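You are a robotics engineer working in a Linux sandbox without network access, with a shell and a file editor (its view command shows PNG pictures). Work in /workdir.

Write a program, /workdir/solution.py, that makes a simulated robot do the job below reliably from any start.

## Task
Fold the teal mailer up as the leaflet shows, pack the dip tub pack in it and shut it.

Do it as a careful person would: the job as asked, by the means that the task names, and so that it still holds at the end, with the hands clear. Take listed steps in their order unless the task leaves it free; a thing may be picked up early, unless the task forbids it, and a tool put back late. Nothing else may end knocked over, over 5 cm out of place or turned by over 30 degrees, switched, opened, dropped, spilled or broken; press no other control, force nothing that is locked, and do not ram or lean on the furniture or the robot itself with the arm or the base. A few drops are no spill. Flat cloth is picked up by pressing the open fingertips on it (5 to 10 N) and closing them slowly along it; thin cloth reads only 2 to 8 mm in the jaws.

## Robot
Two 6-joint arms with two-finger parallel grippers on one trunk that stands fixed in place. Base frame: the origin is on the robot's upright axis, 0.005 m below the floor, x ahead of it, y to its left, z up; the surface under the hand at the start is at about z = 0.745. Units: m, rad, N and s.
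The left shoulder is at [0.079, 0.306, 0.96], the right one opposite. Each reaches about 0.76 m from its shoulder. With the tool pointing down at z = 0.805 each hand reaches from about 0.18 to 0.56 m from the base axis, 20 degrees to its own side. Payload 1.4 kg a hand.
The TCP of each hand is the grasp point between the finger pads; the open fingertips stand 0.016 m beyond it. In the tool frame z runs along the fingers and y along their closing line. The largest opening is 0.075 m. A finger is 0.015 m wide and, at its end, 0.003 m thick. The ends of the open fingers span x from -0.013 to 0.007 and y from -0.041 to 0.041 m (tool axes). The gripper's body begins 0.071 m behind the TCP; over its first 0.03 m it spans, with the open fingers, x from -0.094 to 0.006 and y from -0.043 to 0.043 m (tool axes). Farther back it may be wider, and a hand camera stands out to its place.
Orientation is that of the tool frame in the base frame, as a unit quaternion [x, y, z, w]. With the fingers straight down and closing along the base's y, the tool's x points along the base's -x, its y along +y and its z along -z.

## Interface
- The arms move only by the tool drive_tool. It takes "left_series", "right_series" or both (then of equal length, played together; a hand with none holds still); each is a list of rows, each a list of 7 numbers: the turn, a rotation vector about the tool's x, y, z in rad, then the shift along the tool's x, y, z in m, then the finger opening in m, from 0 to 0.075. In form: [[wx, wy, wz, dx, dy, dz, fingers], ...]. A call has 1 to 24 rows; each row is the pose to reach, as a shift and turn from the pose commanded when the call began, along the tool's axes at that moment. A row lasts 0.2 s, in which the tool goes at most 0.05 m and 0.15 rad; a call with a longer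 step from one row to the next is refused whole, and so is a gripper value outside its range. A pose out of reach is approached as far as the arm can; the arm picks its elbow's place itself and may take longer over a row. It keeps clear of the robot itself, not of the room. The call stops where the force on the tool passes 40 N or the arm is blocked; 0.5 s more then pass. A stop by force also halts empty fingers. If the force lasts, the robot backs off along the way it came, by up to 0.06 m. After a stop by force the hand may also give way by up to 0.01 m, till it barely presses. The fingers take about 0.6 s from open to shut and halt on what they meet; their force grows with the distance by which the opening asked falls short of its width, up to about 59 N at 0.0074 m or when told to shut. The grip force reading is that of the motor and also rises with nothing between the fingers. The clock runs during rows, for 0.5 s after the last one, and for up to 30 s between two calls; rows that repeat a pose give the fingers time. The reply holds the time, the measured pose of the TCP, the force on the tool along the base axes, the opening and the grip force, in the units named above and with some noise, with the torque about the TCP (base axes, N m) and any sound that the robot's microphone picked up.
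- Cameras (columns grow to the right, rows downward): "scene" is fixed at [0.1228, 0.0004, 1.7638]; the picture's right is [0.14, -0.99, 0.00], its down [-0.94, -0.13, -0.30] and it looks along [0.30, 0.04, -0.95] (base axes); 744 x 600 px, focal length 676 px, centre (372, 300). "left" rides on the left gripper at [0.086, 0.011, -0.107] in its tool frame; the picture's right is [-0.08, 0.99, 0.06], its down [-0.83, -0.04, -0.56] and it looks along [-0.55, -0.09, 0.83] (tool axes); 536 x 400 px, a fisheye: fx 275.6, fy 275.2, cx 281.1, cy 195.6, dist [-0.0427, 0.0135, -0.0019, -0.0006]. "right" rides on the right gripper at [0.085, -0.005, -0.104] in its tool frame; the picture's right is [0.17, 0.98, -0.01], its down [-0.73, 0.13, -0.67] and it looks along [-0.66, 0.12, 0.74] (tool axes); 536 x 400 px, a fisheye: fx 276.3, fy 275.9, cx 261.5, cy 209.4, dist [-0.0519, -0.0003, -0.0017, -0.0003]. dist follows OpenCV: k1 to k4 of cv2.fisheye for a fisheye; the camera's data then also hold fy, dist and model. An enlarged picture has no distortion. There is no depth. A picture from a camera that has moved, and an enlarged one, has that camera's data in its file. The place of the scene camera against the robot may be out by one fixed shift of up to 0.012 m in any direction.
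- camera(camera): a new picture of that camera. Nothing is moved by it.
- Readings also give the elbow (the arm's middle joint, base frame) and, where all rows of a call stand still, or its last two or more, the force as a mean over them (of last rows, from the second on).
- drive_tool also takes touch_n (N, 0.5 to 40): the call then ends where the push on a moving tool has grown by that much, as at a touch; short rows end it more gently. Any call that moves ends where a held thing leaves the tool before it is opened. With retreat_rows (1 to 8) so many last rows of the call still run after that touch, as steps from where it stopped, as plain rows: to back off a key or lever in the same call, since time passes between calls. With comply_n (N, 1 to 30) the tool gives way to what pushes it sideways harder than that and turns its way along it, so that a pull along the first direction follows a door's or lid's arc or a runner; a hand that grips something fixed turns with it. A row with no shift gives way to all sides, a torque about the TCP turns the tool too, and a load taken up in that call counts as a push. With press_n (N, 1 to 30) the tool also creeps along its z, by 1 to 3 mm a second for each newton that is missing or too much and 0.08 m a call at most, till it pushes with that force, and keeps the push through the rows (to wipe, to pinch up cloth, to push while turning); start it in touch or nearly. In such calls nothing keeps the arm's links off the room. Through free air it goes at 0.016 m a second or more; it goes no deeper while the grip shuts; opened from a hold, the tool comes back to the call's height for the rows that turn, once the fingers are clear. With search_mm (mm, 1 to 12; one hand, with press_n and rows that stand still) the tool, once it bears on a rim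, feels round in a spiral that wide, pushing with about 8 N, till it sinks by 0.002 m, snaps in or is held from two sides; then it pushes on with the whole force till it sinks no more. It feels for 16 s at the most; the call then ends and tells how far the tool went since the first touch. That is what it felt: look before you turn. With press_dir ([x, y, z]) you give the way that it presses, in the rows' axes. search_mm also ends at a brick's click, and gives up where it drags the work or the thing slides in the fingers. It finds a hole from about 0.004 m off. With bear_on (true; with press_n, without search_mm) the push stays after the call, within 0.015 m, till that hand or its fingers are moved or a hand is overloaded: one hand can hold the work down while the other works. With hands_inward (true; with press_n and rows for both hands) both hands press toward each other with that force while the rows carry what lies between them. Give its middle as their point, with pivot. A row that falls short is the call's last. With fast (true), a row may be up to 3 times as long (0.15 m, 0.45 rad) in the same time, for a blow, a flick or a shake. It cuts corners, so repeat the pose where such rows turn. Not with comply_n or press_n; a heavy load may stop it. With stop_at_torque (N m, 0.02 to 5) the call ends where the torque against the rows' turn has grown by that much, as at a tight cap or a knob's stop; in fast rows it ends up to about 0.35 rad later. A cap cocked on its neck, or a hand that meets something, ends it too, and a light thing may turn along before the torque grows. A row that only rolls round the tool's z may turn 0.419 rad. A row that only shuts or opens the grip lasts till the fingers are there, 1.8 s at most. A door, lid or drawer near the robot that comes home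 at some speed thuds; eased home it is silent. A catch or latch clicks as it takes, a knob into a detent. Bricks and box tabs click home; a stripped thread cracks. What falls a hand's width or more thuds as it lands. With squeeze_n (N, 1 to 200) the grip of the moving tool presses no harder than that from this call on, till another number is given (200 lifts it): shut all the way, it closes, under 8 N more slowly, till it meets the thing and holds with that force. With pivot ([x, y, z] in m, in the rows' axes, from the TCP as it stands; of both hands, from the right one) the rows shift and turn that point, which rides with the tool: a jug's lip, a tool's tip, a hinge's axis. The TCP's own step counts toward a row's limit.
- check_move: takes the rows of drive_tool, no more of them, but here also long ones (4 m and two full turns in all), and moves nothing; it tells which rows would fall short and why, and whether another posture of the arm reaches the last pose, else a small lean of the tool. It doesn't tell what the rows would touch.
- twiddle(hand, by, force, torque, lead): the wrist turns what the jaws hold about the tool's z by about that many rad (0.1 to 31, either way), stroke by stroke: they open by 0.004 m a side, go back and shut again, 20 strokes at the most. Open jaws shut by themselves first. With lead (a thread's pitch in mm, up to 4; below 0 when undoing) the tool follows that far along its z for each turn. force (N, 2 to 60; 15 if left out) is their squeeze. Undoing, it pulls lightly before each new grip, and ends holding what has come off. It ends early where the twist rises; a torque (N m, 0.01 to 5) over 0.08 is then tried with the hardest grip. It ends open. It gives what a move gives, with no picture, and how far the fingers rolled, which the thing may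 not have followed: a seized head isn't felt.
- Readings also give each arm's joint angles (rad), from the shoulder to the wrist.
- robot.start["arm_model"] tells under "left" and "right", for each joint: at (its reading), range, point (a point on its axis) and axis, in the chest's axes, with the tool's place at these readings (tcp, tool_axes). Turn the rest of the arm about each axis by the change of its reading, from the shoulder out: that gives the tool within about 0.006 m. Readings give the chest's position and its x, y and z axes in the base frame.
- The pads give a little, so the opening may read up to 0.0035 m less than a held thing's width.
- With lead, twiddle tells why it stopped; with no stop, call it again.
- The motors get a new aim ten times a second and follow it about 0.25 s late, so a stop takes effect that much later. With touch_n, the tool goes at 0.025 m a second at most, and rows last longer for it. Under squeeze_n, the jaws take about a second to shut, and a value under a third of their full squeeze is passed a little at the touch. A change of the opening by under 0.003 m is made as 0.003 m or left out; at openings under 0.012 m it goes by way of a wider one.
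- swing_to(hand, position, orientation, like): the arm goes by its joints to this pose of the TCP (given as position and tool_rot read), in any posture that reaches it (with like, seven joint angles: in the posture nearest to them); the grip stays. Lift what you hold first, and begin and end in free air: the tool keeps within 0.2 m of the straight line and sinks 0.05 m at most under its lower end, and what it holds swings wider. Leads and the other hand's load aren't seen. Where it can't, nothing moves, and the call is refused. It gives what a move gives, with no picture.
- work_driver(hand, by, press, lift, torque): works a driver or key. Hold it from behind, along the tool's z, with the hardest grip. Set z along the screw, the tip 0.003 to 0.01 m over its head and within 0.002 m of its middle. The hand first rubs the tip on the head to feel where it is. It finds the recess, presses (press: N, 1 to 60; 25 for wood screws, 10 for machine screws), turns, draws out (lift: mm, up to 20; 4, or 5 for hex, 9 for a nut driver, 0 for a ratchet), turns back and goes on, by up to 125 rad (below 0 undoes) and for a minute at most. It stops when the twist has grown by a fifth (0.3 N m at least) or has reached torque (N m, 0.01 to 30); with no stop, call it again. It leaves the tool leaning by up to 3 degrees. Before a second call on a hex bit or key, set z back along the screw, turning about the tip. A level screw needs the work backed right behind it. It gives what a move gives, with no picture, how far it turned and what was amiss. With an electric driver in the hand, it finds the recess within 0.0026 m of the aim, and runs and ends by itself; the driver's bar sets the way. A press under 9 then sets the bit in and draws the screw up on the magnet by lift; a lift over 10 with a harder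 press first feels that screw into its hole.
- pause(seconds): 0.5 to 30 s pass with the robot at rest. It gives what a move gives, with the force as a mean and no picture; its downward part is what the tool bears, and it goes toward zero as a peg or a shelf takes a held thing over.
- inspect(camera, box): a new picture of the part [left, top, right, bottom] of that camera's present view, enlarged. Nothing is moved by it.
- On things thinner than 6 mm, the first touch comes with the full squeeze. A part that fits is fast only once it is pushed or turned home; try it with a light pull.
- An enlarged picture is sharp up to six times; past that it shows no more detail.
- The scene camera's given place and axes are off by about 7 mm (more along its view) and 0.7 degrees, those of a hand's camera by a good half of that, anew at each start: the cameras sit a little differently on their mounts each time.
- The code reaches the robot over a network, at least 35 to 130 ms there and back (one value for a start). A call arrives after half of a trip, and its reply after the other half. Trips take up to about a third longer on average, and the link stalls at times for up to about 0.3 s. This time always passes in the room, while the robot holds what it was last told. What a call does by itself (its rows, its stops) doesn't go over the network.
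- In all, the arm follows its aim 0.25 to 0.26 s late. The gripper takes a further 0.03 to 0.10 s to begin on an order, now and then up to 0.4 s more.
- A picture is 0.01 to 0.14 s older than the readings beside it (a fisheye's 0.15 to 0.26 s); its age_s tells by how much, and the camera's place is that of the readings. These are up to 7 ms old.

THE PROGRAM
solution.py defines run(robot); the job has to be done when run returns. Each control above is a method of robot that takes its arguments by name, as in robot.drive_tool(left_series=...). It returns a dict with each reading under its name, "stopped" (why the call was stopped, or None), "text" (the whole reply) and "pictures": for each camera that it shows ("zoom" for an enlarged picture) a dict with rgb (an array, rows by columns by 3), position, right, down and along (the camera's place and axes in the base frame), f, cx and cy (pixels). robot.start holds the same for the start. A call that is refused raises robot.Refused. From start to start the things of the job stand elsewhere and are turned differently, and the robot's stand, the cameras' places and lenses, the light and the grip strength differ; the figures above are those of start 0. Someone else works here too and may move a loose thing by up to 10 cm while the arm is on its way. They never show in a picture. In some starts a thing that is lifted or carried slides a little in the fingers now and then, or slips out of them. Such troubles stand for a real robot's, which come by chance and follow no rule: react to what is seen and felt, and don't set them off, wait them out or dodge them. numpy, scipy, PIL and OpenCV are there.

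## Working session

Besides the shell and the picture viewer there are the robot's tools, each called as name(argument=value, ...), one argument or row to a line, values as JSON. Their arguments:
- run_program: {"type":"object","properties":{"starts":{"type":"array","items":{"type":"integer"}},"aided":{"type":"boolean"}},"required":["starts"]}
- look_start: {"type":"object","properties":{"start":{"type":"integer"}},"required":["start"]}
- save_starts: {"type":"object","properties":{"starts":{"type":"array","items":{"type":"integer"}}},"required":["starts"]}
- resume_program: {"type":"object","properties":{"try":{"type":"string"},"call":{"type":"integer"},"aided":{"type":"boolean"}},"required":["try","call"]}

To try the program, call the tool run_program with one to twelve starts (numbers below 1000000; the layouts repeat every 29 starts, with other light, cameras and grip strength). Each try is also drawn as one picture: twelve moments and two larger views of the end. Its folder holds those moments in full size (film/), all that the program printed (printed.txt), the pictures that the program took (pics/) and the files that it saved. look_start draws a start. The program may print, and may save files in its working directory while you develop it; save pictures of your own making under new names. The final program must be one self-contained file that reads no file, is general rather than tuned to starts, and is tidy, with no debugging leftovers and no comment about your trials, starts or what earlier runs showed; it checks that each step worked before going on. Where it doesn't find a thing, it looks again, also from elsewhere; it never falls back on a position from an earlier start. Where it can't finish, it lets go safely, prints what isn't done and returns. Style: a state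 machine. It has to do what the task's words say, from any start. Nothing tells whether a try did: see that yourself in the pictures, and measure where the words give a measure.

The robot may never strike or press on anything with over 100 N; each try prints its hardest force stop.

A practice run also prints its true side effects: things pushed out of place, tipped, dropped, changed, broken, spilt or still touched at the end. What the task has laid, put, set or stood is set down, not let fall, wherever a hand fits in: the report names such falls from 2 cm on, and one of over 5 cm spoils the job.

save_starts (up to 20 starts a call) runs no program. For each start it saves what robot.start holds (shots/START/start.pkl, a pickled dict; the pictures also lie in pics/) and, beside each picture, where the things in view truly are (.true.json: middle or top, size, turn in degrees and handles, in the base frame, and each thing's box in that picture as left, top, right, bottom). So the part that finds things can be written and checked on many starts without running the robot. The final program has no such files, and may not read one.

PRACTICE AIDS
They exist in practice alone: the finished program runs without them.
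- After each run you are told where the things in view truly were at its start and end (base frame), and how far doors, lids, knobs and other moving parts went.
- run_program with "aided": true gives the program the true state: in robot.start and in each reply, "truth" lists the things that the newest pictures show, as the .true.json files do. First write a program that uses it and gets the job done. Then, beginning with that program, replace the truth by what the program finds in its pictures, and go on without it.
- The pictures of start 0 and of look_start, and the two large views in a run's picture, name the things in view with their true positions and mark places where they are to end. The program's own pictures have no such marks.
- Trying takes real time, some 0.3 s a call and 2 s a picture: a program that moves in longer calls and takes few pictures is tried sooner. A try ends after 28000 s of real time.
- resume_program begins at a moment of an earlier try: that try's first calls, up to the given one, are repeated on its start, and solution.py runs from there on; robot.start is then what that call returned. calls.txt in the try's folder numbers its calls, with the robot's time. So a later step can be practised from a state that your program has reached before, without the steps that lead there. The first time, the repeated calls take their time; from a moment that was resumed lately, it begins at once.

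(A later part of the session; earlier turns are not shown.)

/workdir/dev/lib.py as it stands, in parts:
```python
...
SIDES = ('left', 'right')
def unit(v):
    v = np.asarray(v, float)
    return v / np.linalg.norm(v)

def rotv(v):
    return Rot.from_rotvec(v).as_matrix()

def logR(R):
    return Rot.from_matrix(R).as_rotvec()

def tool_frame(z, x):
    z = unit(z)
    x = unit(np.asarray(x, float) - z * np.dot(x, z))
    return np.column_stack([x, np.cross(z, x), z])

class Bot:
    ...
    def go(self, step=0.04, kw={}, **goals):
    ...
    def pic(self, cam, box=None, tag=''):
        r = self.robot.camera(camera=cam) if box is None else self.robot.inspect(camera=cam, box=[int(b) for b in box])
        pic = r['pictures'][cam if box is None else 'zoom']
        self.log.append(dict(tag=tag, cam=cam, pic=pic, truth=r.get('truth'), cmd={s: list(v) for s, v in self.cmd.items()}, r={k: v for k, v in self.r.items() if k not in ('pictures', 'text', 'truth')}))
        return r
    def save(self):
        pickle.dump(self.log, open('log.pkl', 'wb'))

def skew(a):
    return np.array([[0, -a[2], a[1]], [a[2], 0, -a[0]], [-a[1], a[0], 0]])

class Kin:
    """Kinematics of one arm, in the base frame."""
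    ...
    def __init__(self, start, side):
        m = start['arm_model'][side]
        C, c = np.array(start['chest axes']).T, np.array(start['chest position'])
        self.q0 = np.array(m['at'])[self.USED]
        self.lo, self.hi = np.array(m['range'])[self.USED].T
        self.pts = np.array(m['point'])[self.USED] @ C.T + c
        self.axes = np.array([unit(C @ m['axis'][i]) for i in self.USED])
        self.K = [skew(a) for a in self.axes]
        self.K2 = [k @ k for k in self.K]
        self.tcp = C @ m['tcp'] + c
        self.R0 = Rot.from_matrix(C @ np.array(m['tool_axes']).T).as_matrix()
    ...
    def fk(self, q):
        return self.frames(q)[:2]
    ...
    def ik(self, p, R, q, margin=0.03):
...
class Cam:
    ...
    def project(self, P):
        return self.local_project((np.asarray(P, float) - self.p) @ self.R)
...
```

View /workdir/view/a.jpg

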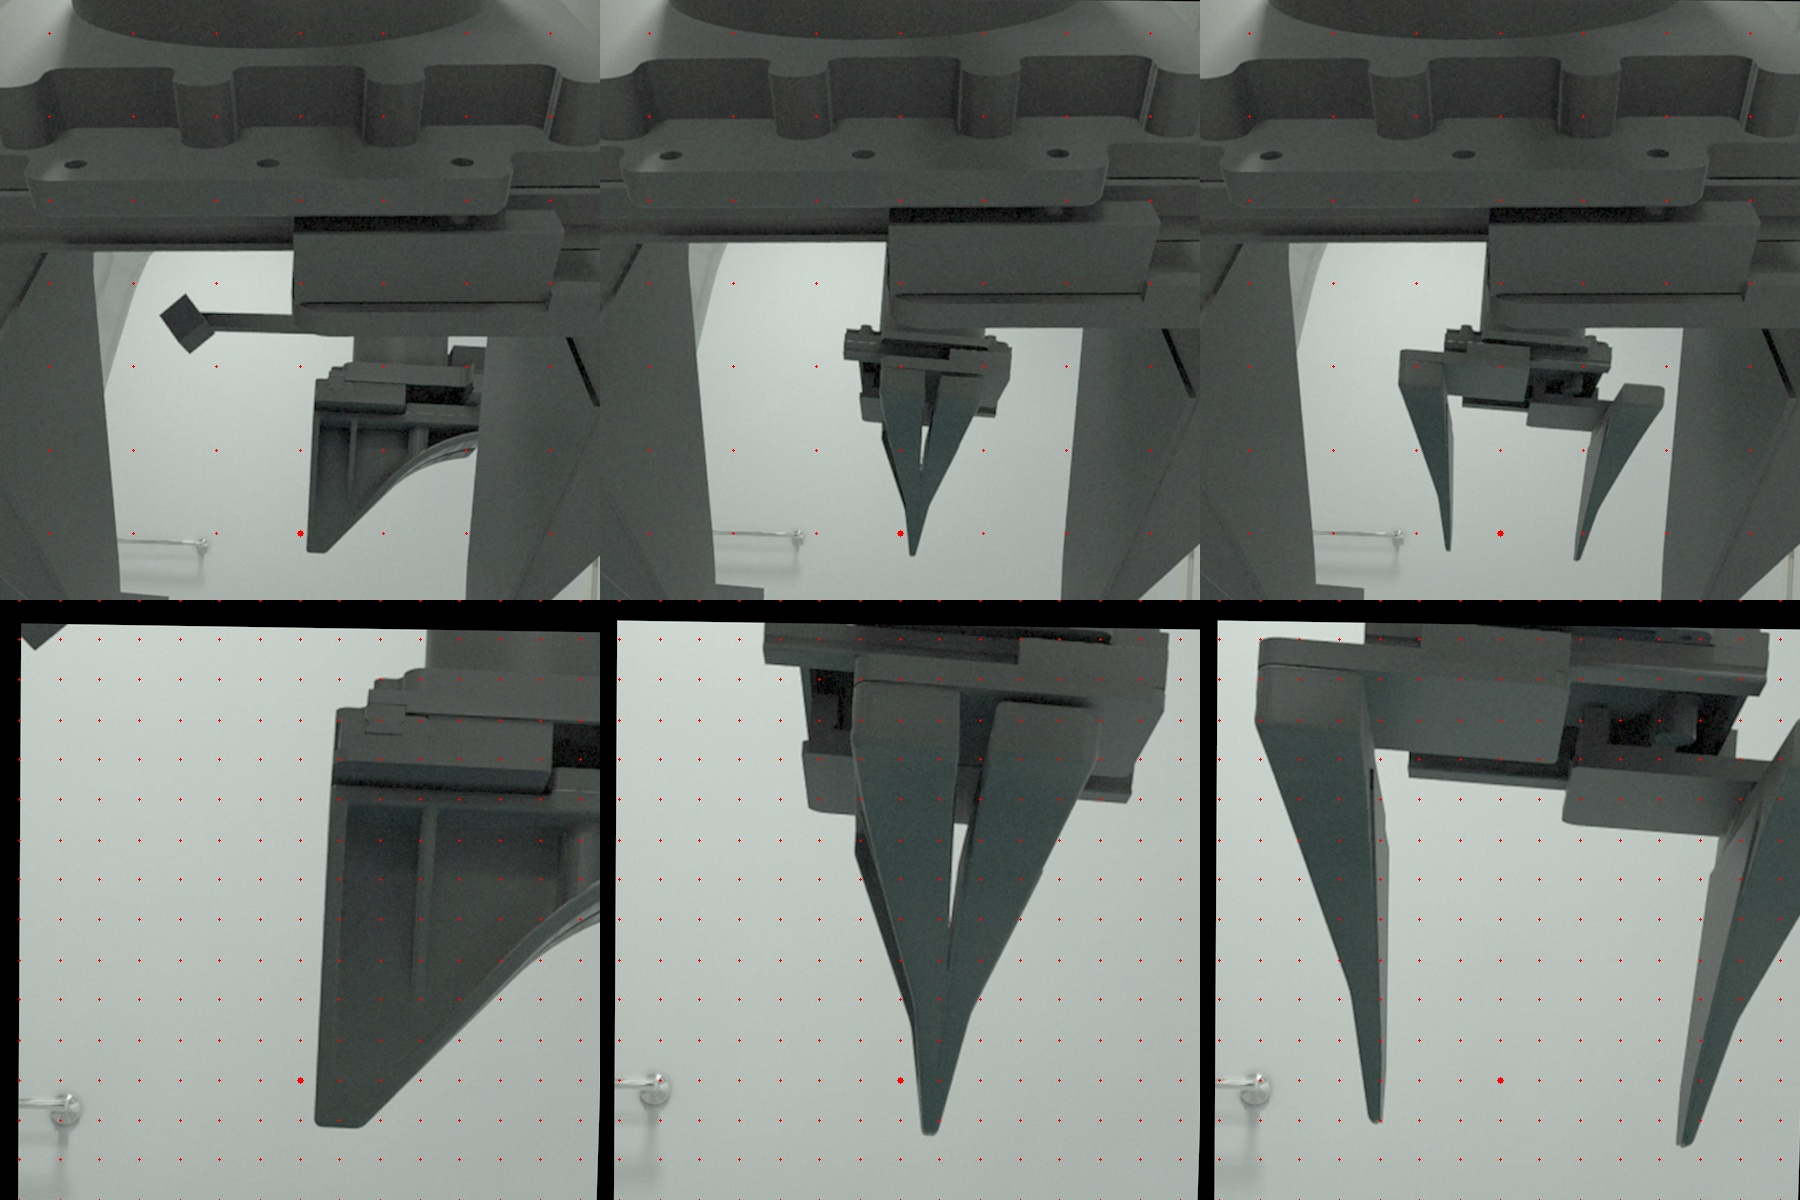

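```bash
cd /workdir
cat > /tmp/a.py <<'E'
import sys; sys.path.insert(0,'dev')
from lib import *
ims=[]
for st in (1,3):
    L=pickle.load(open(f'runs/006_start{st}/log.pkl','rb'))
    T={t['name']:t for t in L[0]['truth']}
    c=np.array(T['teal mailer']['centre']); a=np.radians(T['teal mailer']['yaw']); u = np.array([np.cos(a),np.sin(a),0]); v = np.array([-np.sin(a),np.cos(a),0])
    s=0.00028
    uu,vv=np.meshgrid(np.arange(950)*s-0.02, 0.3-np.arange(1580)*s)
    P=c+uu[...,None]*u+vv[...,None]*v
    out=np.zeros(uu.shape+(3,),np.uint8)
    for l in L[1:4]:
        cam=Cam(l['pic']); uv=cam.project(P).astype(np.float32)
        im=cv2.remap(cam.rgb,uv[...,0],uv[...,1],cv2.INTER_CUBIC)
        m=(uv[...,0]>3)&(uv[...,0]<740)&(uv[...,1]>3)&(uv[...,1]<596)
        out[m]=im[m]
    out=np.clip(out*1.5,0,255).astype(np.uint8)
    for k in range(-20,31):
        for j in range(-20,31):
            cv2.circle(out,(int((k*.01+.02)/s),int((.3-j*.01)/s)),3 if k%5==j%5==0 else 1,(255,0,0),-1)
    ims.append(out)
cv2.imwrite('view/a.jpg',np.hstack(ims)[...,::-1])
E
python3 /tmp/a.py
```

```text
(no output)
```

View /workdir/view/a.jpg

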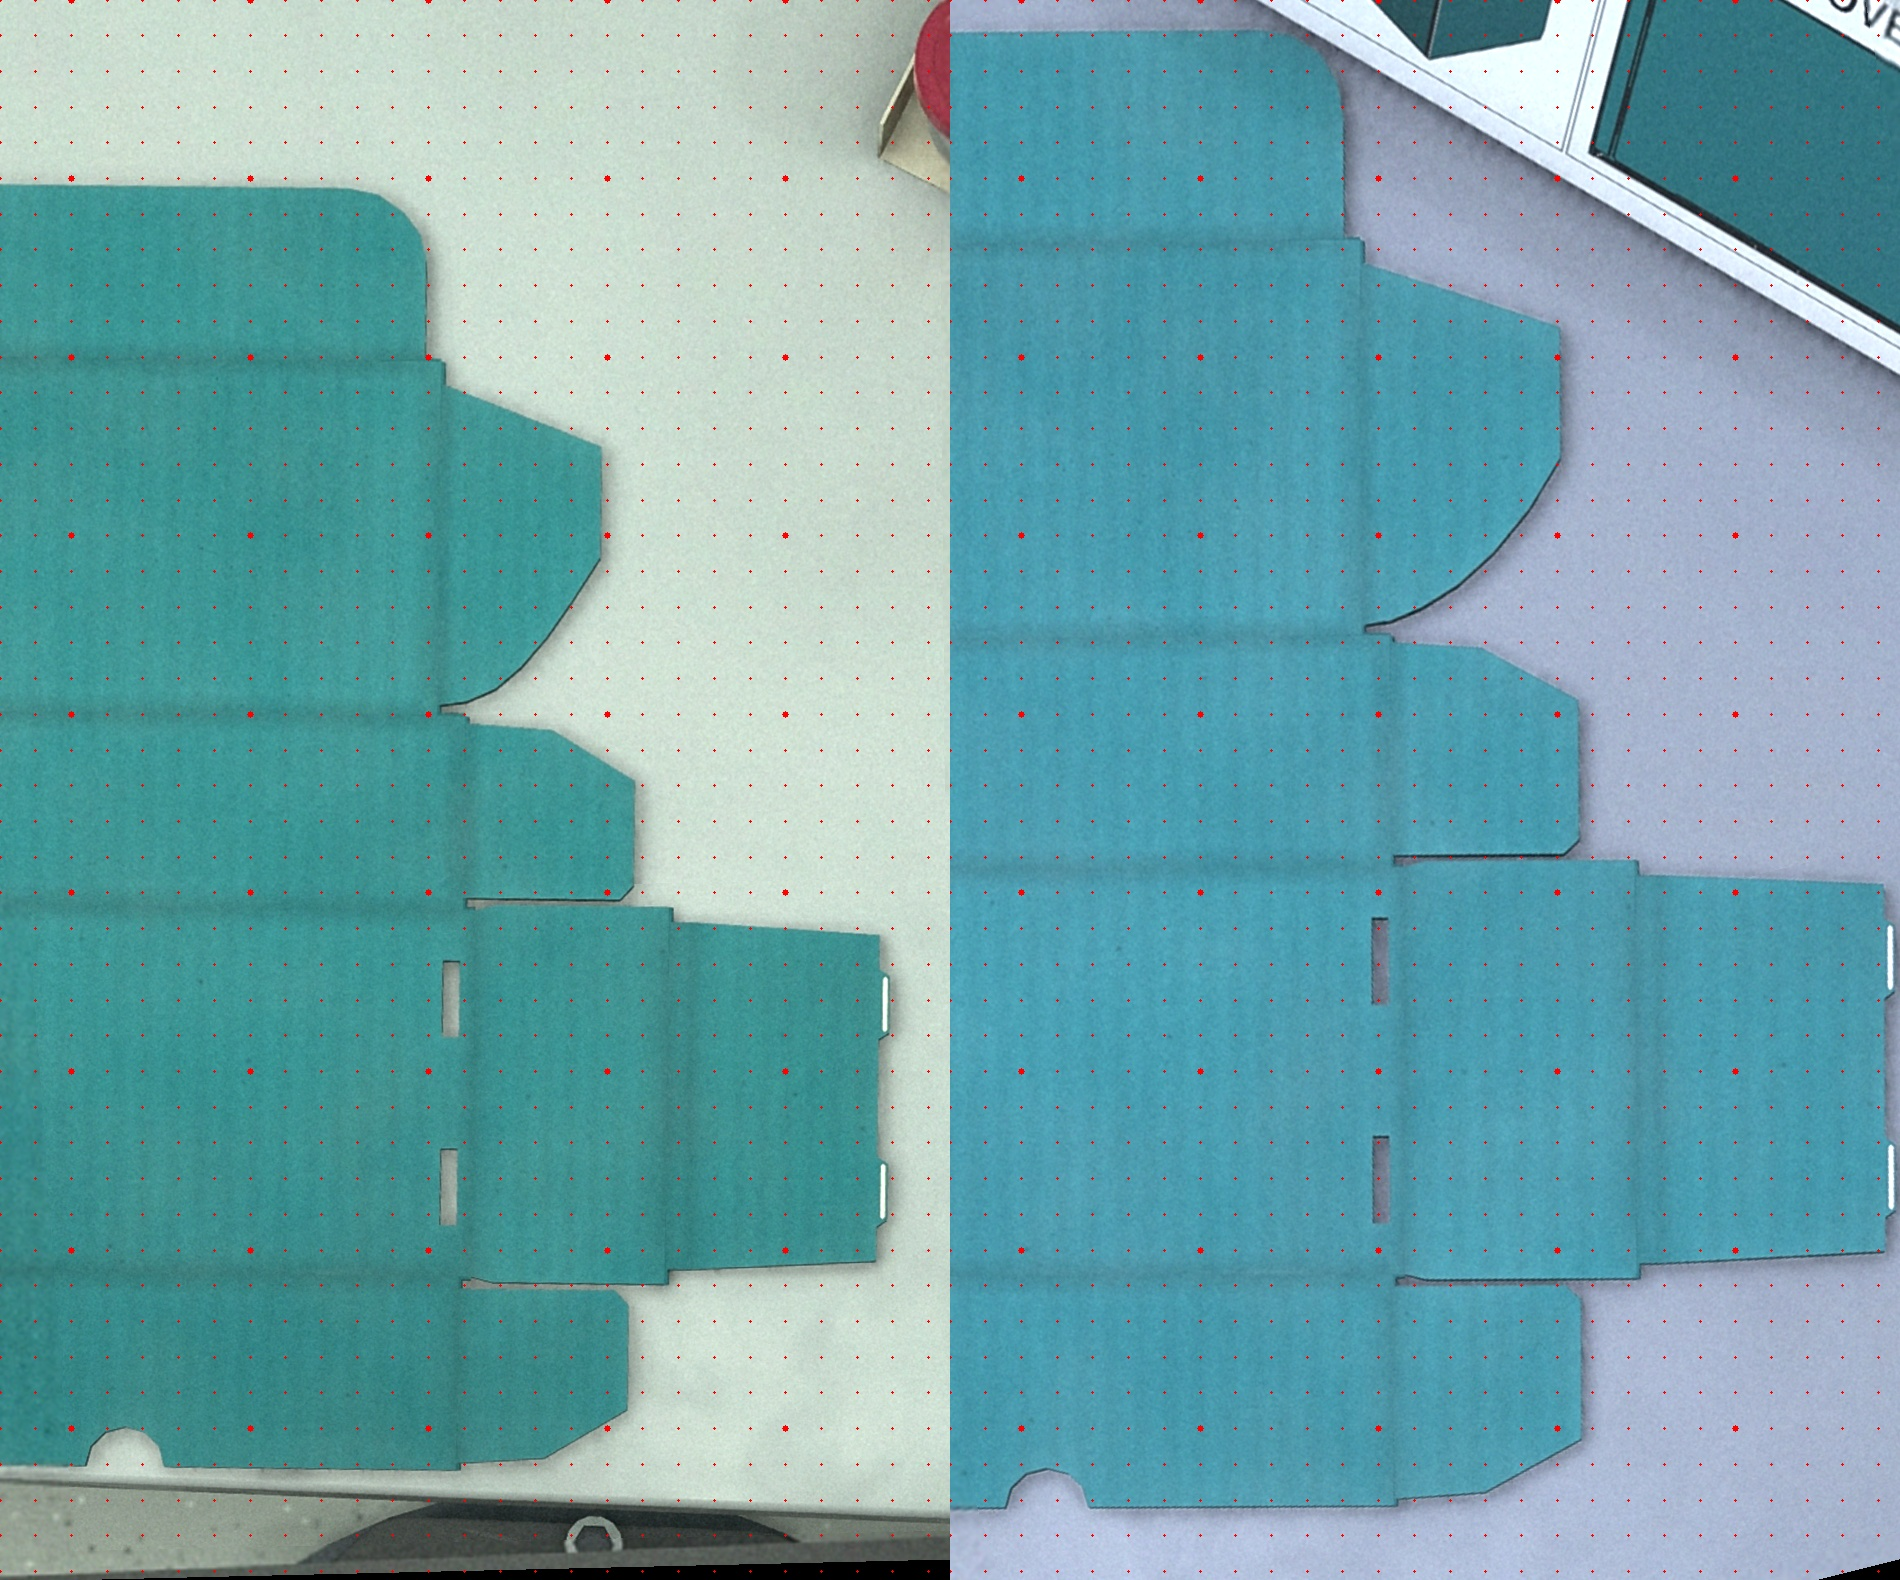

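```bash
cd /workdir; cat > dev/model.py <<'E'

CARD = 0.003
RIM = 0.0066

def panels(L, W, H):
    """name -> (parent, hinge point, hinge axis, outline), in the flat blank's axes (u right, v to the lid)."""
    a, b = L / 2, W / 2
    ear, lid, wing, flap = b - 0.0045, W - 0.003, H - 0.0097, H - 0.006
    e, l, t, top = a - 0.003, a - 0.0107, a - 0.0157, b + H
    r = 0.42 * flap
    arc = [(t - r + r * np.cos(x), top + lid + flap - r + r * np.sin(x)) for x in np.radians([0, 22.5, 45, 67.5, 90])]
    notch = [(0.011 * np.cos(x), -top + 0.011 * np.sin(x)) for x in np.radians([180, 135, 90, 45, 0])]
    P = {'floor': (None, None, None, [(-a, -b), (a, -b), (a, b), (-a, b)]),
         'front': ('floor', (0, -b), (-1, 0), [(-e, -top), *notch, (e, -top), (e, -b), (-e, -b)]),
         'back': ('floor', (0, b), (1, 0), [(-e, b), (e, b), (e, top), (-e, top)]),
         'lid': ('back', (0, top), (1, 0), [(-l, top), (l, top), (l, top + lid), (-l, top + lid)]),
         'flap': ('lid', (0, top + lid), (1, 0), [(-t, top + lid), (t, top + lid), *arc, *[(-x, y) for x, y in arc[::-1]]])}
    for side, s in (('left', -1), ('right', 1)):
        def add(name, parent, at, outline, flip=1):
            pts = [(s * x, flip * y) for x, y in outline]
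            P[side + ' ' + name] = (parent, (s * at, 0), (0, -s), pts if s * flip > 0 else pts[::-1])
        shape = [(e, b + 0.003), (e + ear - 0.004, b + 0.003), (e + ear, b + 0.007), (e + ear, b + 0.705 * H), (e + ear / 2, top - 0.0035), (e, top - 0.0015)]
        add('front ear', 'front', e, shape, -1)
        add('back ear', 'back', e, shape)
        add('outer', 'floor', a, [(a, -b - 0.0013), (a + H, -b - 0.0013), (a + H, b + 0.0013), (a, b + 0.0013)])
        i, end = a + H + RIM, a + 2 * H + RIM - 0.0012
        add('rim', side + ' outer', a + H, [(a + H, -b + 0.0027), (i, -b + 0.003), (i, b - 0.003), (a + H, b - 0.0027)])
        add('inner', side + ' rim', i, [(i, -b + 0.003), (end, -b + 0.0058), (end, b - 0.0058), (i, b - 0.003)])
        add('wing', 'lid', l, [(l, top + 0.0025), (l + 0.15 * wing, top + 0.0035), (l + 0.45 * wing, top + 0.11 * lid), (l + 0.7 * wing, top + 0.23 * lid),
                               (l + wing, top + 0.445 * lid), (l + wing, top + lid - 0.0245), (l, top + lid - 0.007)])
    return P

def panel_frames(P, angles):
    F = {}
    for name, (parent, at, axis, _) in P.items():
        if parent is None:
            F[name] = (np.eye(3), np.zeros(3))
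            continue
        R0, t0 = F[parent]
        at = np.array([*at, 0.0])
        ang = np.radians(angles.get(name, 0.0))
        K = skew([*axis, 0.0])
        R = R0 @ (np.eye(3) + np.sin(ang) * K + (1 - np.cos(ang)) * K @ K)
        F[name] = (R, R0 @ at + t0 - R @ at)
    return F

def tealness(rgb):
    x = rgb.astype(np.float32)
    gb = (x[..., 1] + x[..., 2]) / 2
    return (gb - x[..., 0]) / (gb + 12)
E
cat > dev/flatfit.py <<'E'
from scipy.optimize import least_squares
from scipy import ndimage

def outline_samples(dims, spacing=0.005):
    """(panel, edge, fraction) of points on the flat blank's free edges."""
    P = panels(*dims)
    polys = [np.float32(v[3]) for v in P.values()]
    out = []
    for name, v in P.items():
        poly = np.array(v[3])
        for i in range(len(poly)):
            d = poly[(i + 1) % len(poly)] - poly[i]
            n = int(np.linalg.norm(d) / spacing)
            nrm = unit([d[1], -d[0]])
            for t in (np.arange(n) + 0.5) / max(n, 1):
                if all(cv2.pointPolygonTest(q, tuple(map(float, poly[i] + t * d + k * nrm)), False) < 0 for q in polys for k in (0.001, 0.007)):
                    out.append((name, i, t))
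    return out

def flat_points(dims, samples):
    P = panels(*dims)
    A = np.array([P[n][3][i] for n, i, t in samples]); B = np.array([P[n][3][(i + 1) % len(P[n][3])] for n, i, t in samples])
    t = np.array([s[2] for s in samples])[:, None]
    d = (B - A) / np.linalg.norm(B - A, axis=1, keepdims=True)
    z = np.zeros((len(A), 1))
    return np.hstack([A + t * (B - A), z]), np.hstack([d, z]), np.hstack([d[:, 1:], -d[:, :1], z])

def find_edges(cam, uv, nrm, reach):
    """Offset along nrm of the nearest change from teal to a light ground, NaN where there is none."""
    ks = np.arange(-reach - 4, reach + 4.1, 0.5)
    g = (uv[:, None] + ks[None, :, None] * nrm[:, None]).astype(np.float32)
    im = cv2.GaussianBlur(cam.rgb.astype(np.float32), (0, 0), 0.7)
    col = cv2.remap(im, g[..., 0], g[..., 1], cv2.INTER_LINEAR, borderValue=0)
    t = tealness(col); red = col[..., 0]
    ins, outs = slice(0, -12), slice(12, None)
    ok = (t[:, ins] > 0.3) & (t[:, outs] < 0.25) & (red[:, outs] > 1.6 * red[:, ins] + 8)
    mid = (red[:, ins] + red[:, outs]) / 2
    r0, r1 = red[:, 6:-6] - mid, red[:, 7:-5] - mid
    ok &= (r0 <= 0) & (r1 > 0)
    off = ks[6:-6] + 0.5 * r0 / np.minimum(r0 - r1, -1e-6)
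    off = np.where(ok, off, np.inf)
    best = off[np.arange(len(uv)), np.abs(off).argmin(1)]
    return np.where(np.isfinite(best), best, np.nan)

def fit_flat(cam, R, t, dims, free_dims=False, reaches=(30, 20, 10, 5, 3), prior=(0.02, 0.06)):
    """Pose of the flat blank in the frame in which cam is given."""
    samples = outline_samples(dims)
    x = np.zeros(9)
    def pose(x):
        Rc = rotv(x[3:6])
        return Rc @ R, t + x[:3]
    def pts(x):
        X, D, N = flat_points(np.array(dims) + x[6:], samples) if free_dims else base
        Rm, tm = pose(x)
        X, N = X @ Rm.T + tm, N @ Rm.T
        X = X + np.where(((cam.p - X) * N).sum(1) > 0, -1, 1)[:, None] * Rm[:, 2] * CARD / 2
        return X, D @ Rm.T, N
    base = flat_points(dims, samples)
    for reach in reaches:
        X, D, N = pts(x)
        uv = cam.project(X); d = cam.project(X + 1e-4 * D) - uv
        n = np.c_[d[:, 1], -d[:, 0]]; n /= np.linalg.norm(n, axis=1, keepdims=True)
        n *= np.sign(((cam.project(X + 1e-4 * N) - uv) * n).sum(1))[:, None]
        off = find_edges(cam, uv, n, reach); m = np.isfinite(off)
        tgt = uv[m] + off[m, None] * n[m]
        sig = np.r_[[prior[0]] * 3, [prior[1]] * 3, [0.01] * 3]
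        f = lambda x: np.r_[((cam.project(pts(x)[0][m]) - tgt) * n[m]).sum(1), x / sig]
        x = least_squares(f, x, loss='cauchy', f_scale=max(0.7, reach / 5), x_scale=sig).x
    res = f(x)[:-9]
    return *pose(x), np.array(dims) + x[6:], m.sum(), np.median(np.abs(res)) if m.any() else 9
E
cat dev/base.py dev/kin.py dev/model.py dev/flatfit.py > dev/lib.py; cat > /tmp/a.py <<'E'
import sys,time; sys.path.insert(0,'dev')
from lib import *
L=pickle.load(open('runs/005_start1/log.pkl','rb'))
T={t['name']:t for t in L[0]['truth']}
c=np.array(T['teal mailer']['centre']); R0=rotv([0,0,np.radians(-93)])
R,t,dims,n,e=fit_flat(Cam(L[1]['pic']),R0,c,(0.192,0.102,0.054),True,reaches=(40,30,20,10,5,3))
print(t-c,np.degrees(logR(R@R0.T)),dims,n,e)
dims=dims*(0.192+0.102+0.054)/dims.sum(); print(dims)
st=pickle.load(open('shots/1/start.pkl','rb'))
ims=[]
for l in L[2::2]:
    cam=Cam(l['pic']); s=l['cam']
    R,t,d,n,e=fit_flat(cam,R0,c,dims)
    p=np.array(l['r'][s+'_position']); Rt=Rot.from_quat(l['r'][s+'_tool_rot']).as_matrix()
    C=R0@R.T; ptrue=C@(p-t)+c
    q=np.array(l['r'][s+'_joint angles'])[Kin.USED]; pf,Rf=Kin(st,s).fk(q)
    print(s,p,q.round(2),'dp',((ptrue-p)*1000).round(1),'dR',np.degrees(logR(C)).round(1),'tool',np.degrees(Rt.T@logR(C)).round(1),n,round(e,2),'fk',((pf-p)*1000).round(1))
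    im=cam.rgb.copy()
    for uv in cam.project(flat_points(dims,outline_samples(dims))[0]@R.T+t): cv2.circle(im,tuple(np.int32(uv.round())),0,(255,0,0),-1)
    ims.append(im)
cv2.imwrite('view/a.jpg',np.vstack([np.hstack(ims[i:i+3]) for i in (0,3,7,10)])[...,::-1])
E
time python3 /tmp/a.py
```

```text
[-0.0057 -0.0158 -0.0013] [ 0.0622  0.2602 -0.6561] [0.1929 0.103  0.0539] 288 0.2321692033315743
[0.1919 0.1025 0.0536]
left [0.3268 0.0804 0.9504] [0.61 0.42 1.44 1.28 1.56 0.6 ] dp [-1.7  4.9 -2.6] dR [-0.9 -0.1  2.2] tool [ 0.9 -0.1 -2.2] 213 0.16 fk [-0.   0.1 -0.4]
left [0.3303 0.0779 0.8574] [0.61 0.51 1.68 0.94 1.56 0.61] dp [-0.9  5.4 -2.4] dR [-0.9  0.1  2.2] tool [ 0.9  0.1 -2.2] 192 0.18 fk [ 0.1 -0.1  0.4]
left [0.3031 0.0786 0.8078] [0.65 0.52 1.89 0.72 1.56 0.65] dp [ 0.3  6.4 -2.3] dR [-0.8  0.2  2.3] tool [ 0.8  0.1 -2.3] 198 0.2 fk [-0.   0.1 -0.2]
left [0.2993 0.0816 0.7967] [ 0.83  0.55  1.9   0.71  1.56 -0.73] dp [ 2.5  2.8 -3.7] dR [-0.8  0.6  2.5] tool [ 0.7 -0.9 -2.5] 139 0.15 fk [-0.3  0.2 -0.5]
left [0.3    0.0797 0.8471] [ 0.52  0.11  2.38  0.21  0.92 -0.9 ] dp [ 1.5  0.4 -0.2] dR [-0.7  1.5  1.2] tool [ 0.2 -0.7 -1.9] 145 0.13 fk [ 0.   0.6 -0.4]
left [0.2987 0.0807 0.8503] [0.96 0.05 2.45 0.12 2.17 0.78] dp [ 0.1  6.1 -3.9] dR [-1.4  0.3  1.2] tool [ 0.1  0.3 -1.9] 174 0.13 fk [ 0.3  0.5 -0.1]
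left [0.4494 0.0813 0.8536] [ 0.5   0.52  1.7   0.48  1.46 -0.26] dp [ 0.   4.3 -1.6] dR [-1.3  0.4  1.7] tool [ 0.3 -0.6 -2. ] 118 0.16 fk [-0.4 -0.3  0.2]
right [0.3221 0.0445 0.9538] [0.84 0.81 0.8  1.52 1.56 0.83] dp [-1.7  6.3 -2.9] dR [-0.3 -1.9  2.4] tool [ 0.3 -1.9 -2.5] 219 0.15 fk [-0.   0.1  0.1]
right [0.3233 0.0472 0.8588] [0.84 0.81 1.18 1.14 1.56 0.84] dp [-1.2  4.2 -3.1] dR [-0.3 -1.8  2.5] tool [ 0.3 -1.7 -2.6] 196 0.14 fk [-0.2 -0.  -0.2]
right [0.2945 0.0449 0.8034] [0.89 0.8  1.41 0.92 1.56 0.88] dp [ 0.9  1.8 -3.3] dR [-0.2 -1.7  2.4] tool [ 0.2 -1.7 -2.4] 206 0.17 fk [0.5 0.4 0.3]
right [0.2958 0.0441 0.8016] [ 1.02  0.86  1.32  0.96  1.56 -0.54] dp [ 0.3  1.4 -2.8] dR [-0.5 -1.2  2.2] tool [ 1.2  0.5 -2.2] 166 0.15 fk [-0.3  0.2  0.2]
right [0.294  0.0427 0.8436] [ 0.84  0.34  2.13  0.06  1.09 -0.58] dp [-0.7  0.8 -1.3] dR [-1.  -2.4  2.2] tool [ 0.2  1.  -3.3] 165 0.13 fk [ 0.2  0.3 -0.1]
right [0.2938 0.0439 0.8525] [1.16 0.42 1.94 0.39 2.26 1.01] dp [-1.1  1.9 -1.2] dR [-1.6 -1.7  1.9] tool [-0.1 -1.7 -2.5] 180 0.14 fk [ 0.2 -0.3 -0.6]
right [0.4464 0.0428 0.8579] [ 0.72  0.76  1.28  0.63  1.55 -0.04] dp [-2.3  2.5  0. ] dR [-1.3 -2.   1.8] tool [ 1.3 -0.6 -2.7] 145 0.13 fk [-0.2  0.3  0.2]
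real	0m2.992s
user	0m2.994s
sys	0m0.106s
```

```bash
cd /workdir; cat > dev/exp.py <<'E'

TIP = np.array([0.001, 0, 0.016])
SHORT = {'front wall':'F','back wall':'B','lid':'lid','left outer wall':'Lo','left wall top':'Lt','left inner wall':'Li','left front ear':'Lfe','left back ear':'Lbe','left lid wing':'Lw',
 'right outer wall':'Ro','right wall top':'Rt','right inner wall':'Ri','right front ear':'Rfe','right back ear':'Rbe','right lid wing':'Rw'}
def sph(az, el):
    """direction: az from +u toward +v, el below the horizontal"""
    az, el = np.radians([az, el])
    return np.array([np.cos(az) * np.cos(el), np.sin(az) * np.cos(el), -np.sin(el)])

class Ex(Bot):
    def __init__(self, robot, dims=(0.192, 0.1025, 0.0538)):
        super().__init__(robot)
        self.L, self.W, self.H = self.dims = dims
        self.kin = {s: Kin(MODEL, s) for s in SIDES}
        self.dp = {'left': np.array([0, 0.005, -0.0025]), 'right': np.array([0, 0.0015, -0.0025])}
        self.dR = {'left': rotv(np.radians([-0.8, 0.5, 2.0])), 'right': rotv(np.radians([-0.6, -1.8, 2.3]))}
        self.frame()
    def T(self):
        return {t['name'].replace('teal mailer ', ''): t for t in self.r['truth']}
    def frame(self):
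        m = self.T()['teal mailer']
        self.c, self.Rm = np.array(m['centre']), rotv([0, 0, np.radians(m['yaw'])])
    def P(self, s, tip, z, x, g=0.0, at=TIP):
        R = self.Rm @ tool_frame(z, x)
        p = self.c + self.Rm @ (np.array(tip, float) / 1000) - R @ at
        return p - self.dp[s], self.dR[s].T @ R, g
    def tip(self, s, at=TIP):
        p, R = self.pose(s)
        return self.Rm.T @ (p + self.dp[s] + self.dR[s] @ R @ at - self.c) * 1000
    def q(self, s):
        return np.array(self.r[s + '_joint angles'])[Kin.USED]
    def play(self, paths, **kw):
        for s, v in paths.items():
            q = self.q(s)
            for p, R, g in v:
                q, e = self.kin[s].ik(p, R, q, 0.01)
                if e > 0.001:
                    raise RuntimeError(f'unreachable {s} {p} {q}')
        return super().play(paths, **kw)
    def st(self, tag='', sides=SIDES):
        T = self.T(); m = T.get('teal mailer')
        out = f"{tag} t={self.r['clock']} "
        for s in sides:
            out += f"{s[0]}{self.tip(s).round(1)} F{(self.Rm.T @ self.r[s + '_force']).round(1)} "
        if m: out += f"m{(self.Rm.T @ (np.array(m['centre']) - self.c) * 1000).round(0)} {m['yaw']:.0f}/{m['tilt']} "
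        out += ' '.join(f"{SHORT.get(n, n)}={T[n]['now']:.0f}" for n in sorted(T) if 'now' in T[n] and abs(T[n]['now']) > 0.5)
        out += ''.join(f' [{k}: {v}]' for k, v in self.r.items() if 'sound' in k or 'hear' in k)
        print(' '.join(out.split()))
    def zoom(self, rad=0.2, at=(0, 0.03, 0.03)):
        if not hasattr(self, 'scene'):
            self.scene = Cam(self.robot.camera(camera='scene')['pictures']['scene'])
        uv = self.scene.project(self.c + self.Rm @ at); d = rad * self.scene.f[0] / np.linalg.norm(self.c - self.scene.p)
        self.pic('scene', np.r_[np.maximum(uv - [d, d * .8], 0), np.minimum(uv + [d, d * .8], [744, 600])])
E
python3 - <<'E'
import pickle
s=pickle.load(open('/workdir/shots/1/start.pkl','rb'))
open('/workdir/dev/exp.py','a').write('\nMODEL = '+repr({k:s[k] for k in ('arm_model','chest axes','chest position')})+'\n')
E
cat > dev/mk.sh <<'E'
cd /workdir; cat dev/base.py dev/kin.py dev/model.py dev/flatfit.py dev/exp.py > dev/lib.py; cat dev/lib.py dev/$1.py > solution.py; python3 -c "import ast;ast.parse(open('solution.py').read())"; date
E
cat > dev/e3.py <<'E'
def run(robot):
    b = Ex(robot); a, w, H = b.L*500, b.W*500, b.H*1000
    zl, xl = sph(0,70), [-1,0,0]
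    zr, xr = sph(180,55), [0,-1,0]
    end = a+2*H+5.4
    b.go(left=[b.P('left',[-40,0,60],zl,xl)], right=[b.P('right',[end+15,0,60],zr,xr)]); b.zoom(.25); b.st()
    for h in (20,10,5,2,0,-2,-4,-6,-9):
        b.go(left=b.P('left',[-40,0,h],zl,xl), right=b.P('right',[end+15,0,max(h,-4)],zr,xr)); b.st(f'h{h}')
    b.pic('left'); b.pic('right')
    for d in (10,5,2,0,-2,-4,-6):
        b.go(right=b.P('right',[end+d,0,-3],zr,xr)); b.st(f'd{d}',['right'])
    b.pic('right')
    r = end-a-6
    for ang in (0,2,4,8,12,20,30,45,60,75,90):
        t = np.radians(ang); rr = r-min(ang,20)*0.7
        b.go(step=0.01,right=b.P('right',[a+rr*np.cos(t),0,rr*np.sin(t)],zr,xr)); b.st(f'a{ang}',['right'])
        if ang in (8,45,90): b.pic('right'); b.pic('left')
    b.go(right=b.P('right',[a+100,0,130],zr,xr)); b.st('rel',[])
    for s in (1,3,10,30):
        b.r = robot.pause(seconds=s); b.st('wait',[])
    b.zoom(.25)
    b.save()
E
sh dev/mk.sh e3
```

```text
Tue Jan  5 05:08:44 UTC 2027
```

run_program(
  starts=[1],
  aided=true,
)

```text
start 1: the program ran to its end; ended at 74 s after 45 calls; force stops 0; side effects: tub mailer is still touched; picture: runs/007_start1/film.png
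truly, at the start (base frame, m): teal mailer middle [0.304, 0.076, 0.737], turned -93.0 degrees; dip tub pack middle [0.604, -0.197, 0.756], turned 151.0 degrees; teal mailer inside top [0.308, 0.076, 0.738], turned -93.0 degrees; teal mailer left outer wall middle [0.311, 0.199, 0.737], turned to -0.0 degrees (shut 90.0, open 0.0); teal mailer left front ear middle [0.234, 0.195, 0.737], turned to -0.0 degrees (shut 90.0, open 0.0); teal mailer left wall top middle [0.313, 0.229, 0.737], turned to 0.0 degrees (shut 90.0, open 0.0); teal mailer left back ear middle [0.387, 0.187, 0.737], turned to 0.0 degrees (shut 90.0, open 0.0); teal mailer left inner wall middle [0.314, 0.259, 0.737], turned to 0.0 degrees (shut 90.0, open 0.0); teal mailer front wall middle [0.227, 0.08, 0.737], turned to -0.0 degrees (shut 90.0, open 0.0); teal mailer back wall middle [0.382, 0.072, 0.737], turned to -0.0 degrees (shut 90.0, open 0.0); teal mailer left lid wing middle [0.465, 0.171, 0.737], turned to 0.0 degrees (shut 90.0, open 0.0); teal mailer lid middle [0.459, 0.068, 0.737], turned to -0.0 degrees (shut 90.0, open 0.0); teal mailer right outer wall middle [0.298, -0.047, 0.737], turned to -0.0 degrees (shut 90.0, open 0.0); teal mailer right front ear middle [0.221, -0.035, 0.737], turned to -0.0 degrees (shut 90.0, open 0.0); teal mailer right back ear middle [0.375, -0.043, 0.737], turned to 0.0 degrees (shut 90.0, open 0.0); teal mailer right wall top middle [0.296, -0.077, 0.737], turned to 0.0 degrees (shut 90.0, open 0.0)
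truly, at the end (base frame, m): teal mailer middle [0.304, 0.076, 0.737], turned -93.0 degrees; dip tub pack middle [0.604, -0.197, 0.756], turned 151.0 degrees; teal mailer inside top [0.308, 0.076, 0.738], turned -93.0 degrees; teal mailer left outer wall middle [0.311, 0.199, 0.737], turned to 0.0 degrees (shut 90.0, open 0.0); teal mailer back wall middle [0.382, 0.071, 0.737], turned to -0.0 degrees (shut 90.0, open 0.0); teal mailer front wall middle [0.227, 0.08, 0.737], turned to 0.0 degrees (shut 90.0, open 0.0); teal mailer left back ear middle [0.387, 0.186, 0.737], turned to 0.0 degrees (shut 90.0, open 0.0); teal mailer left front ear middle [0.234, 0.195, 0.737], turned to 0.0 degrees (shut 90.0, open 0.0); teal mailer left wall top middle [0.313, 0.229, 0.737], turned to -0.0 degrees (shut 90.0, open 0.0); teal mailer left inner wall middle [0.314, 0.259, 0.737], turned to 0.0 degrees (shut 90.0, open 0.0); teal mailer right inner wall middle [0.294, -0.107, 0.737], turned to -0.0 degrees (shut 90.0, open 0.0); teal mailer right wall top middle [0.296, -0.078, 0.737], turned to -0.0 degrees (shut 90.0, open 0.0); teal mailer lid middle [0.459, 0.067, 0.737], turned to 0.0 degrees (shut 90.0, open 0.0); teal mailer left lid wing middle [0.465, 0.171, 0.737], turned to 0.0 degrees (shut 90.0, open 0.0); teal mailer right outer wall middle [0.298, -0.047, 0.737], turned to 0.0 degrees (shut 90.0, open 0.0); teal mailer right back ear middle [0.375, -0.043, 0.737], turned to 0.0 degrees (shut 90.0, open 0.0)
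truly, parts that move: teal mailer left outer wall turns from 90 (shut) to 0 (open) degrees: -0 at the start, -0 to -0 on the way, 0 at the end; teal mailer left front ear turns from 90 (shut) to 0 (open) degrees: -0 at the start, -0 to -0 on the way, 0 at the end; teal mailer left wall top turns from 90 (shut) to 0 (open) degrees: 0 at the start, 0 to 0 on the way, -0 at the end; teal mailer left back ear turns from 90 (shut) to 0 (open) degrees: 0 at the start, 0 to 0 on the way, 0 at the end; teal mailer left inner wall turns from 90 (shut) to 0 (open) degrees: 0 at the start, 0 to 0 on the way, 0 at the end; teal mailer front wall turns from 90 (shut) to 0 (open) degrees: -0 at the start, -0 to -0 on the way, 0 at the end; teal mailer back wall turns from 90 (shut) to 0 (open) degrees: -0 at the start, -0 to -0 on the way, -0 at the end; teal mailer left lid wing turns from 90 (shut) to 0 (open) degrees: 0 at the start, 0 to 0 on the way, 0 at the end
t=3.2 l[-44.4 2. 64.9] F[-0.5 0.5 2.2] r[226.8 4.2 61.5] F[0.7 0.2 1.2] m[0. 0. 0.] -93/0
h20 t=4.2 l[-45.2 -1.2 22.4] F[-0.8 1.1 0.9] r[227.2 -1. 20.7] F[-0.3 -0. 1.3] m[0. 0. 0.] -93/0
h10 t=4.9 l[-41.8 4. 15. ] F[-0.3 0.8 0.8] r[226. 3.8 12.7] F[0.6 0.2 1.5] m[0. 0. 0.] -93/0
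h5 t=5.8 l[-41.3 5. 10.8] F[-0.3 0.8 1.4] r[225.6 5. 8.1] F[ 1.1 -0. 1.7] m[0. 0. 0.] -93/0
h2 t=6.6 l[-41.1 5.1 7.4] F[-1. 0.8 2.2] r[225.5 5.5 4.9] F[-0.3 0.5 2.3] m[0. 0. 0.] -93/0
h0 t=7.3 l[-40.5 5.6 6.2] F[0.1 0.1 1.2] r[225.5 5.7 2.6] F[-0.1 0.2 1.7] m[0. 0. 0.] -93/0
h-2 t=8.1 l[-40.8 5.9 4.4] F[-0.6 0.1 1.8] r[225.9 5.7 1.4] F[ 0.8 -0.2 2. ] m[0. 0. 0.] -93/0
h-4 t=8.8 l[-41.1 5.4 1.6] F[ 0.2 -0.1 1.5] r[225.8 5.5 -1.3] F[0.4 1.4 3.1] m[0. 0. 0.] -93/0
h-6 t=9.6 l[-40.7 6.1 0.1] F[-0.2 0.4 3.5] r[225.6 6. -1.3] F[1. 0.4 2.2] m[0. 0. 0.] -93/0
h-9 t=10.4 l[-40.7 6.1 -0.1] F[-0.7 -0.3 4.9] r[225.6 6. -1.3] F[0.2 0.6 2.8] m[0. 0. 0.] -93/0
d10 t=11.2 r[221.9 5.1 -0.9] F[1.4 0.8 1.9] m[0. 0. 0.] -93/0
d5 t=12.0 r[216.8 4.7 -0.3] F[1.2 1.6 1.4] m[0. 0. 0.] -93/0
d2 t=12.8 r[212.5 4.7 0.1] F[1.1 0.6 1.5] m[0. 0. 0.] -93/0
d0 t=13.5 r[211.8 4.3 0.4] F[ 0.9 -0.5 2.2] m[0. 0. 0.] -93/0
d-2 t=14.3 r[209.1 3.9 0.5] F[ 0.6 -0.4 1.9] m[0. 0. 0.] -93/0
d-4 t=15.0 r[207.6 3.6 0.1] F[ 0.8 -0.9 2.6] m[0. 0. 0.] -93/0
d-6 t=15.8 r[206.2 2.7 0.3] F[ 2.6 -0.7 2.6] m[0. 0. 0.] -93/0
a0 t=16.8 r[206. 2.7 0.4] F[2.5 0.1 1. ] m[0. 0. 0.] -93/0
a2 t=17.6 r[205.9 2.6 0.6] F[ 3. 1.7 -0.9] m[0. 0. 0.] -93/0
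a4 t=18.3 r[205.4 2.8 1. ] F[ 2.6 2. -1.9] m[0. 0. 0.] -93/0
a8 t=19.1 r[198.9 -0. 8.2] F[ 0.6 0.8 -3.2] m[0. 0. 0.] -93/0
a12 t=20.0 r[195.8 -1.7 14. ] F[ 0.4 0.6 -2.4] m[0. 0. 0.] -93/0
a20 t=20.9 r[187. -4.3 24.9] F[ 0.3 1.2 -2.7] m[0. 0. 0.] -93/0
a30 t=21.9 r[178.6 -3.6 40.4] F[ 0.7 0.3 -1.7] m[0. 0. 0.] -93/0
a45 t=23.1 r[163.2 -4.1 58.7] F[ 0.5 -0.5 -3.6] m[0. 0. 0.] -93/0
a60 t=24.4 r[145.2 -4.6 72.4] F[-0.3 0.1 -2.9] m[0. 0. 0.] -93/0
a75 t=25.5 r[122.3 -2.7 82.7] F[ 1.3 -0.2 -1.8] m[0. 0. 0.] -93/0
a90 t=26.7 r[98.4 -3.1 92.9] F[ 2.8 -3.1 -0.7] m[0. 0. 0.] -93/0
rel t=27.9 m[0. 0. 0.] -93/0
wait t=29.5 m[0. 0. 0.] -93/0
wait t=33.0 m[0. 0. 0.] -93/0
wait t=43.6 m[0. 0. 0.] -93/0
wait t=74.1 m[0. 0. 0.] -93/0
```

```bash
cd /workdir; cat > dev/e4.py <<'E'
def run(robot):
    b = Ex(robot); rng = np.random.default_rng(0); D=[]
    b.c = np.array([0.32,0.0,0.745]); b.Rm = rotv([0,0,-np.pi/2])
    def rec(tag):
        D.append((tag, {s: list(v) for s, v in b.cmd.items()}, {k: v for k, v in b.r.items() if k not in ('pictures', 'text', 'truth')}))
    rec('start')
    for u,v,el in ((190,0,60),(140,100,65),(260,-30,88)):
        b.go(left=[b.P('left',[-u,v,90],sph(0,el),[-1,0,0])], right=[b.P('right',[u,v,90],sph(180,el),[0,-1,0])]); rec('go')
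        for k in range(3):
            b.r = robot.pause(seconds=0.5+k*k); rec('pause')
        q0 = {s: b.kin[s].ik(*b.cmd[s][:2], b.q(s))[0] for s in SIDES}
        sg = rng.choice([-1,1],6)*[0.5,0.5,0.5,1,1,1]
        for d in (0.06,0.055,0.05,0.045,0.04,0.035,0.03,0.025,0.02,0.015,0.01,0.0,-0.01,-0.02,-0.04,-0.035,-0.03,-0.02,-0.01,0,0.01,0.02,0.03,0.04):
            b.play({s: [(*b.kin[s].fk(q0[s]+sg*d), 0.0)] for s in SIDES}); rec('step')
        for k in range(8):
            qs = {s: q0[s]+rng.uniform(-1,1,6)*[.04,.04,.04,.08,.08,.08] for s in SIDES}
            b.go(**{s: (*b.kin[s].fk(qs[s]), 0.0) for s in SIDES}); rec('rand')
            b.r = robot.pause(seconds=1); rec('pause')
    pickle.dump(D, open('id.pkl','wb'))
E
sh dev/mk.sh e4
```

```text
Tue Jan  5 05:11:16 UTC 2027
```

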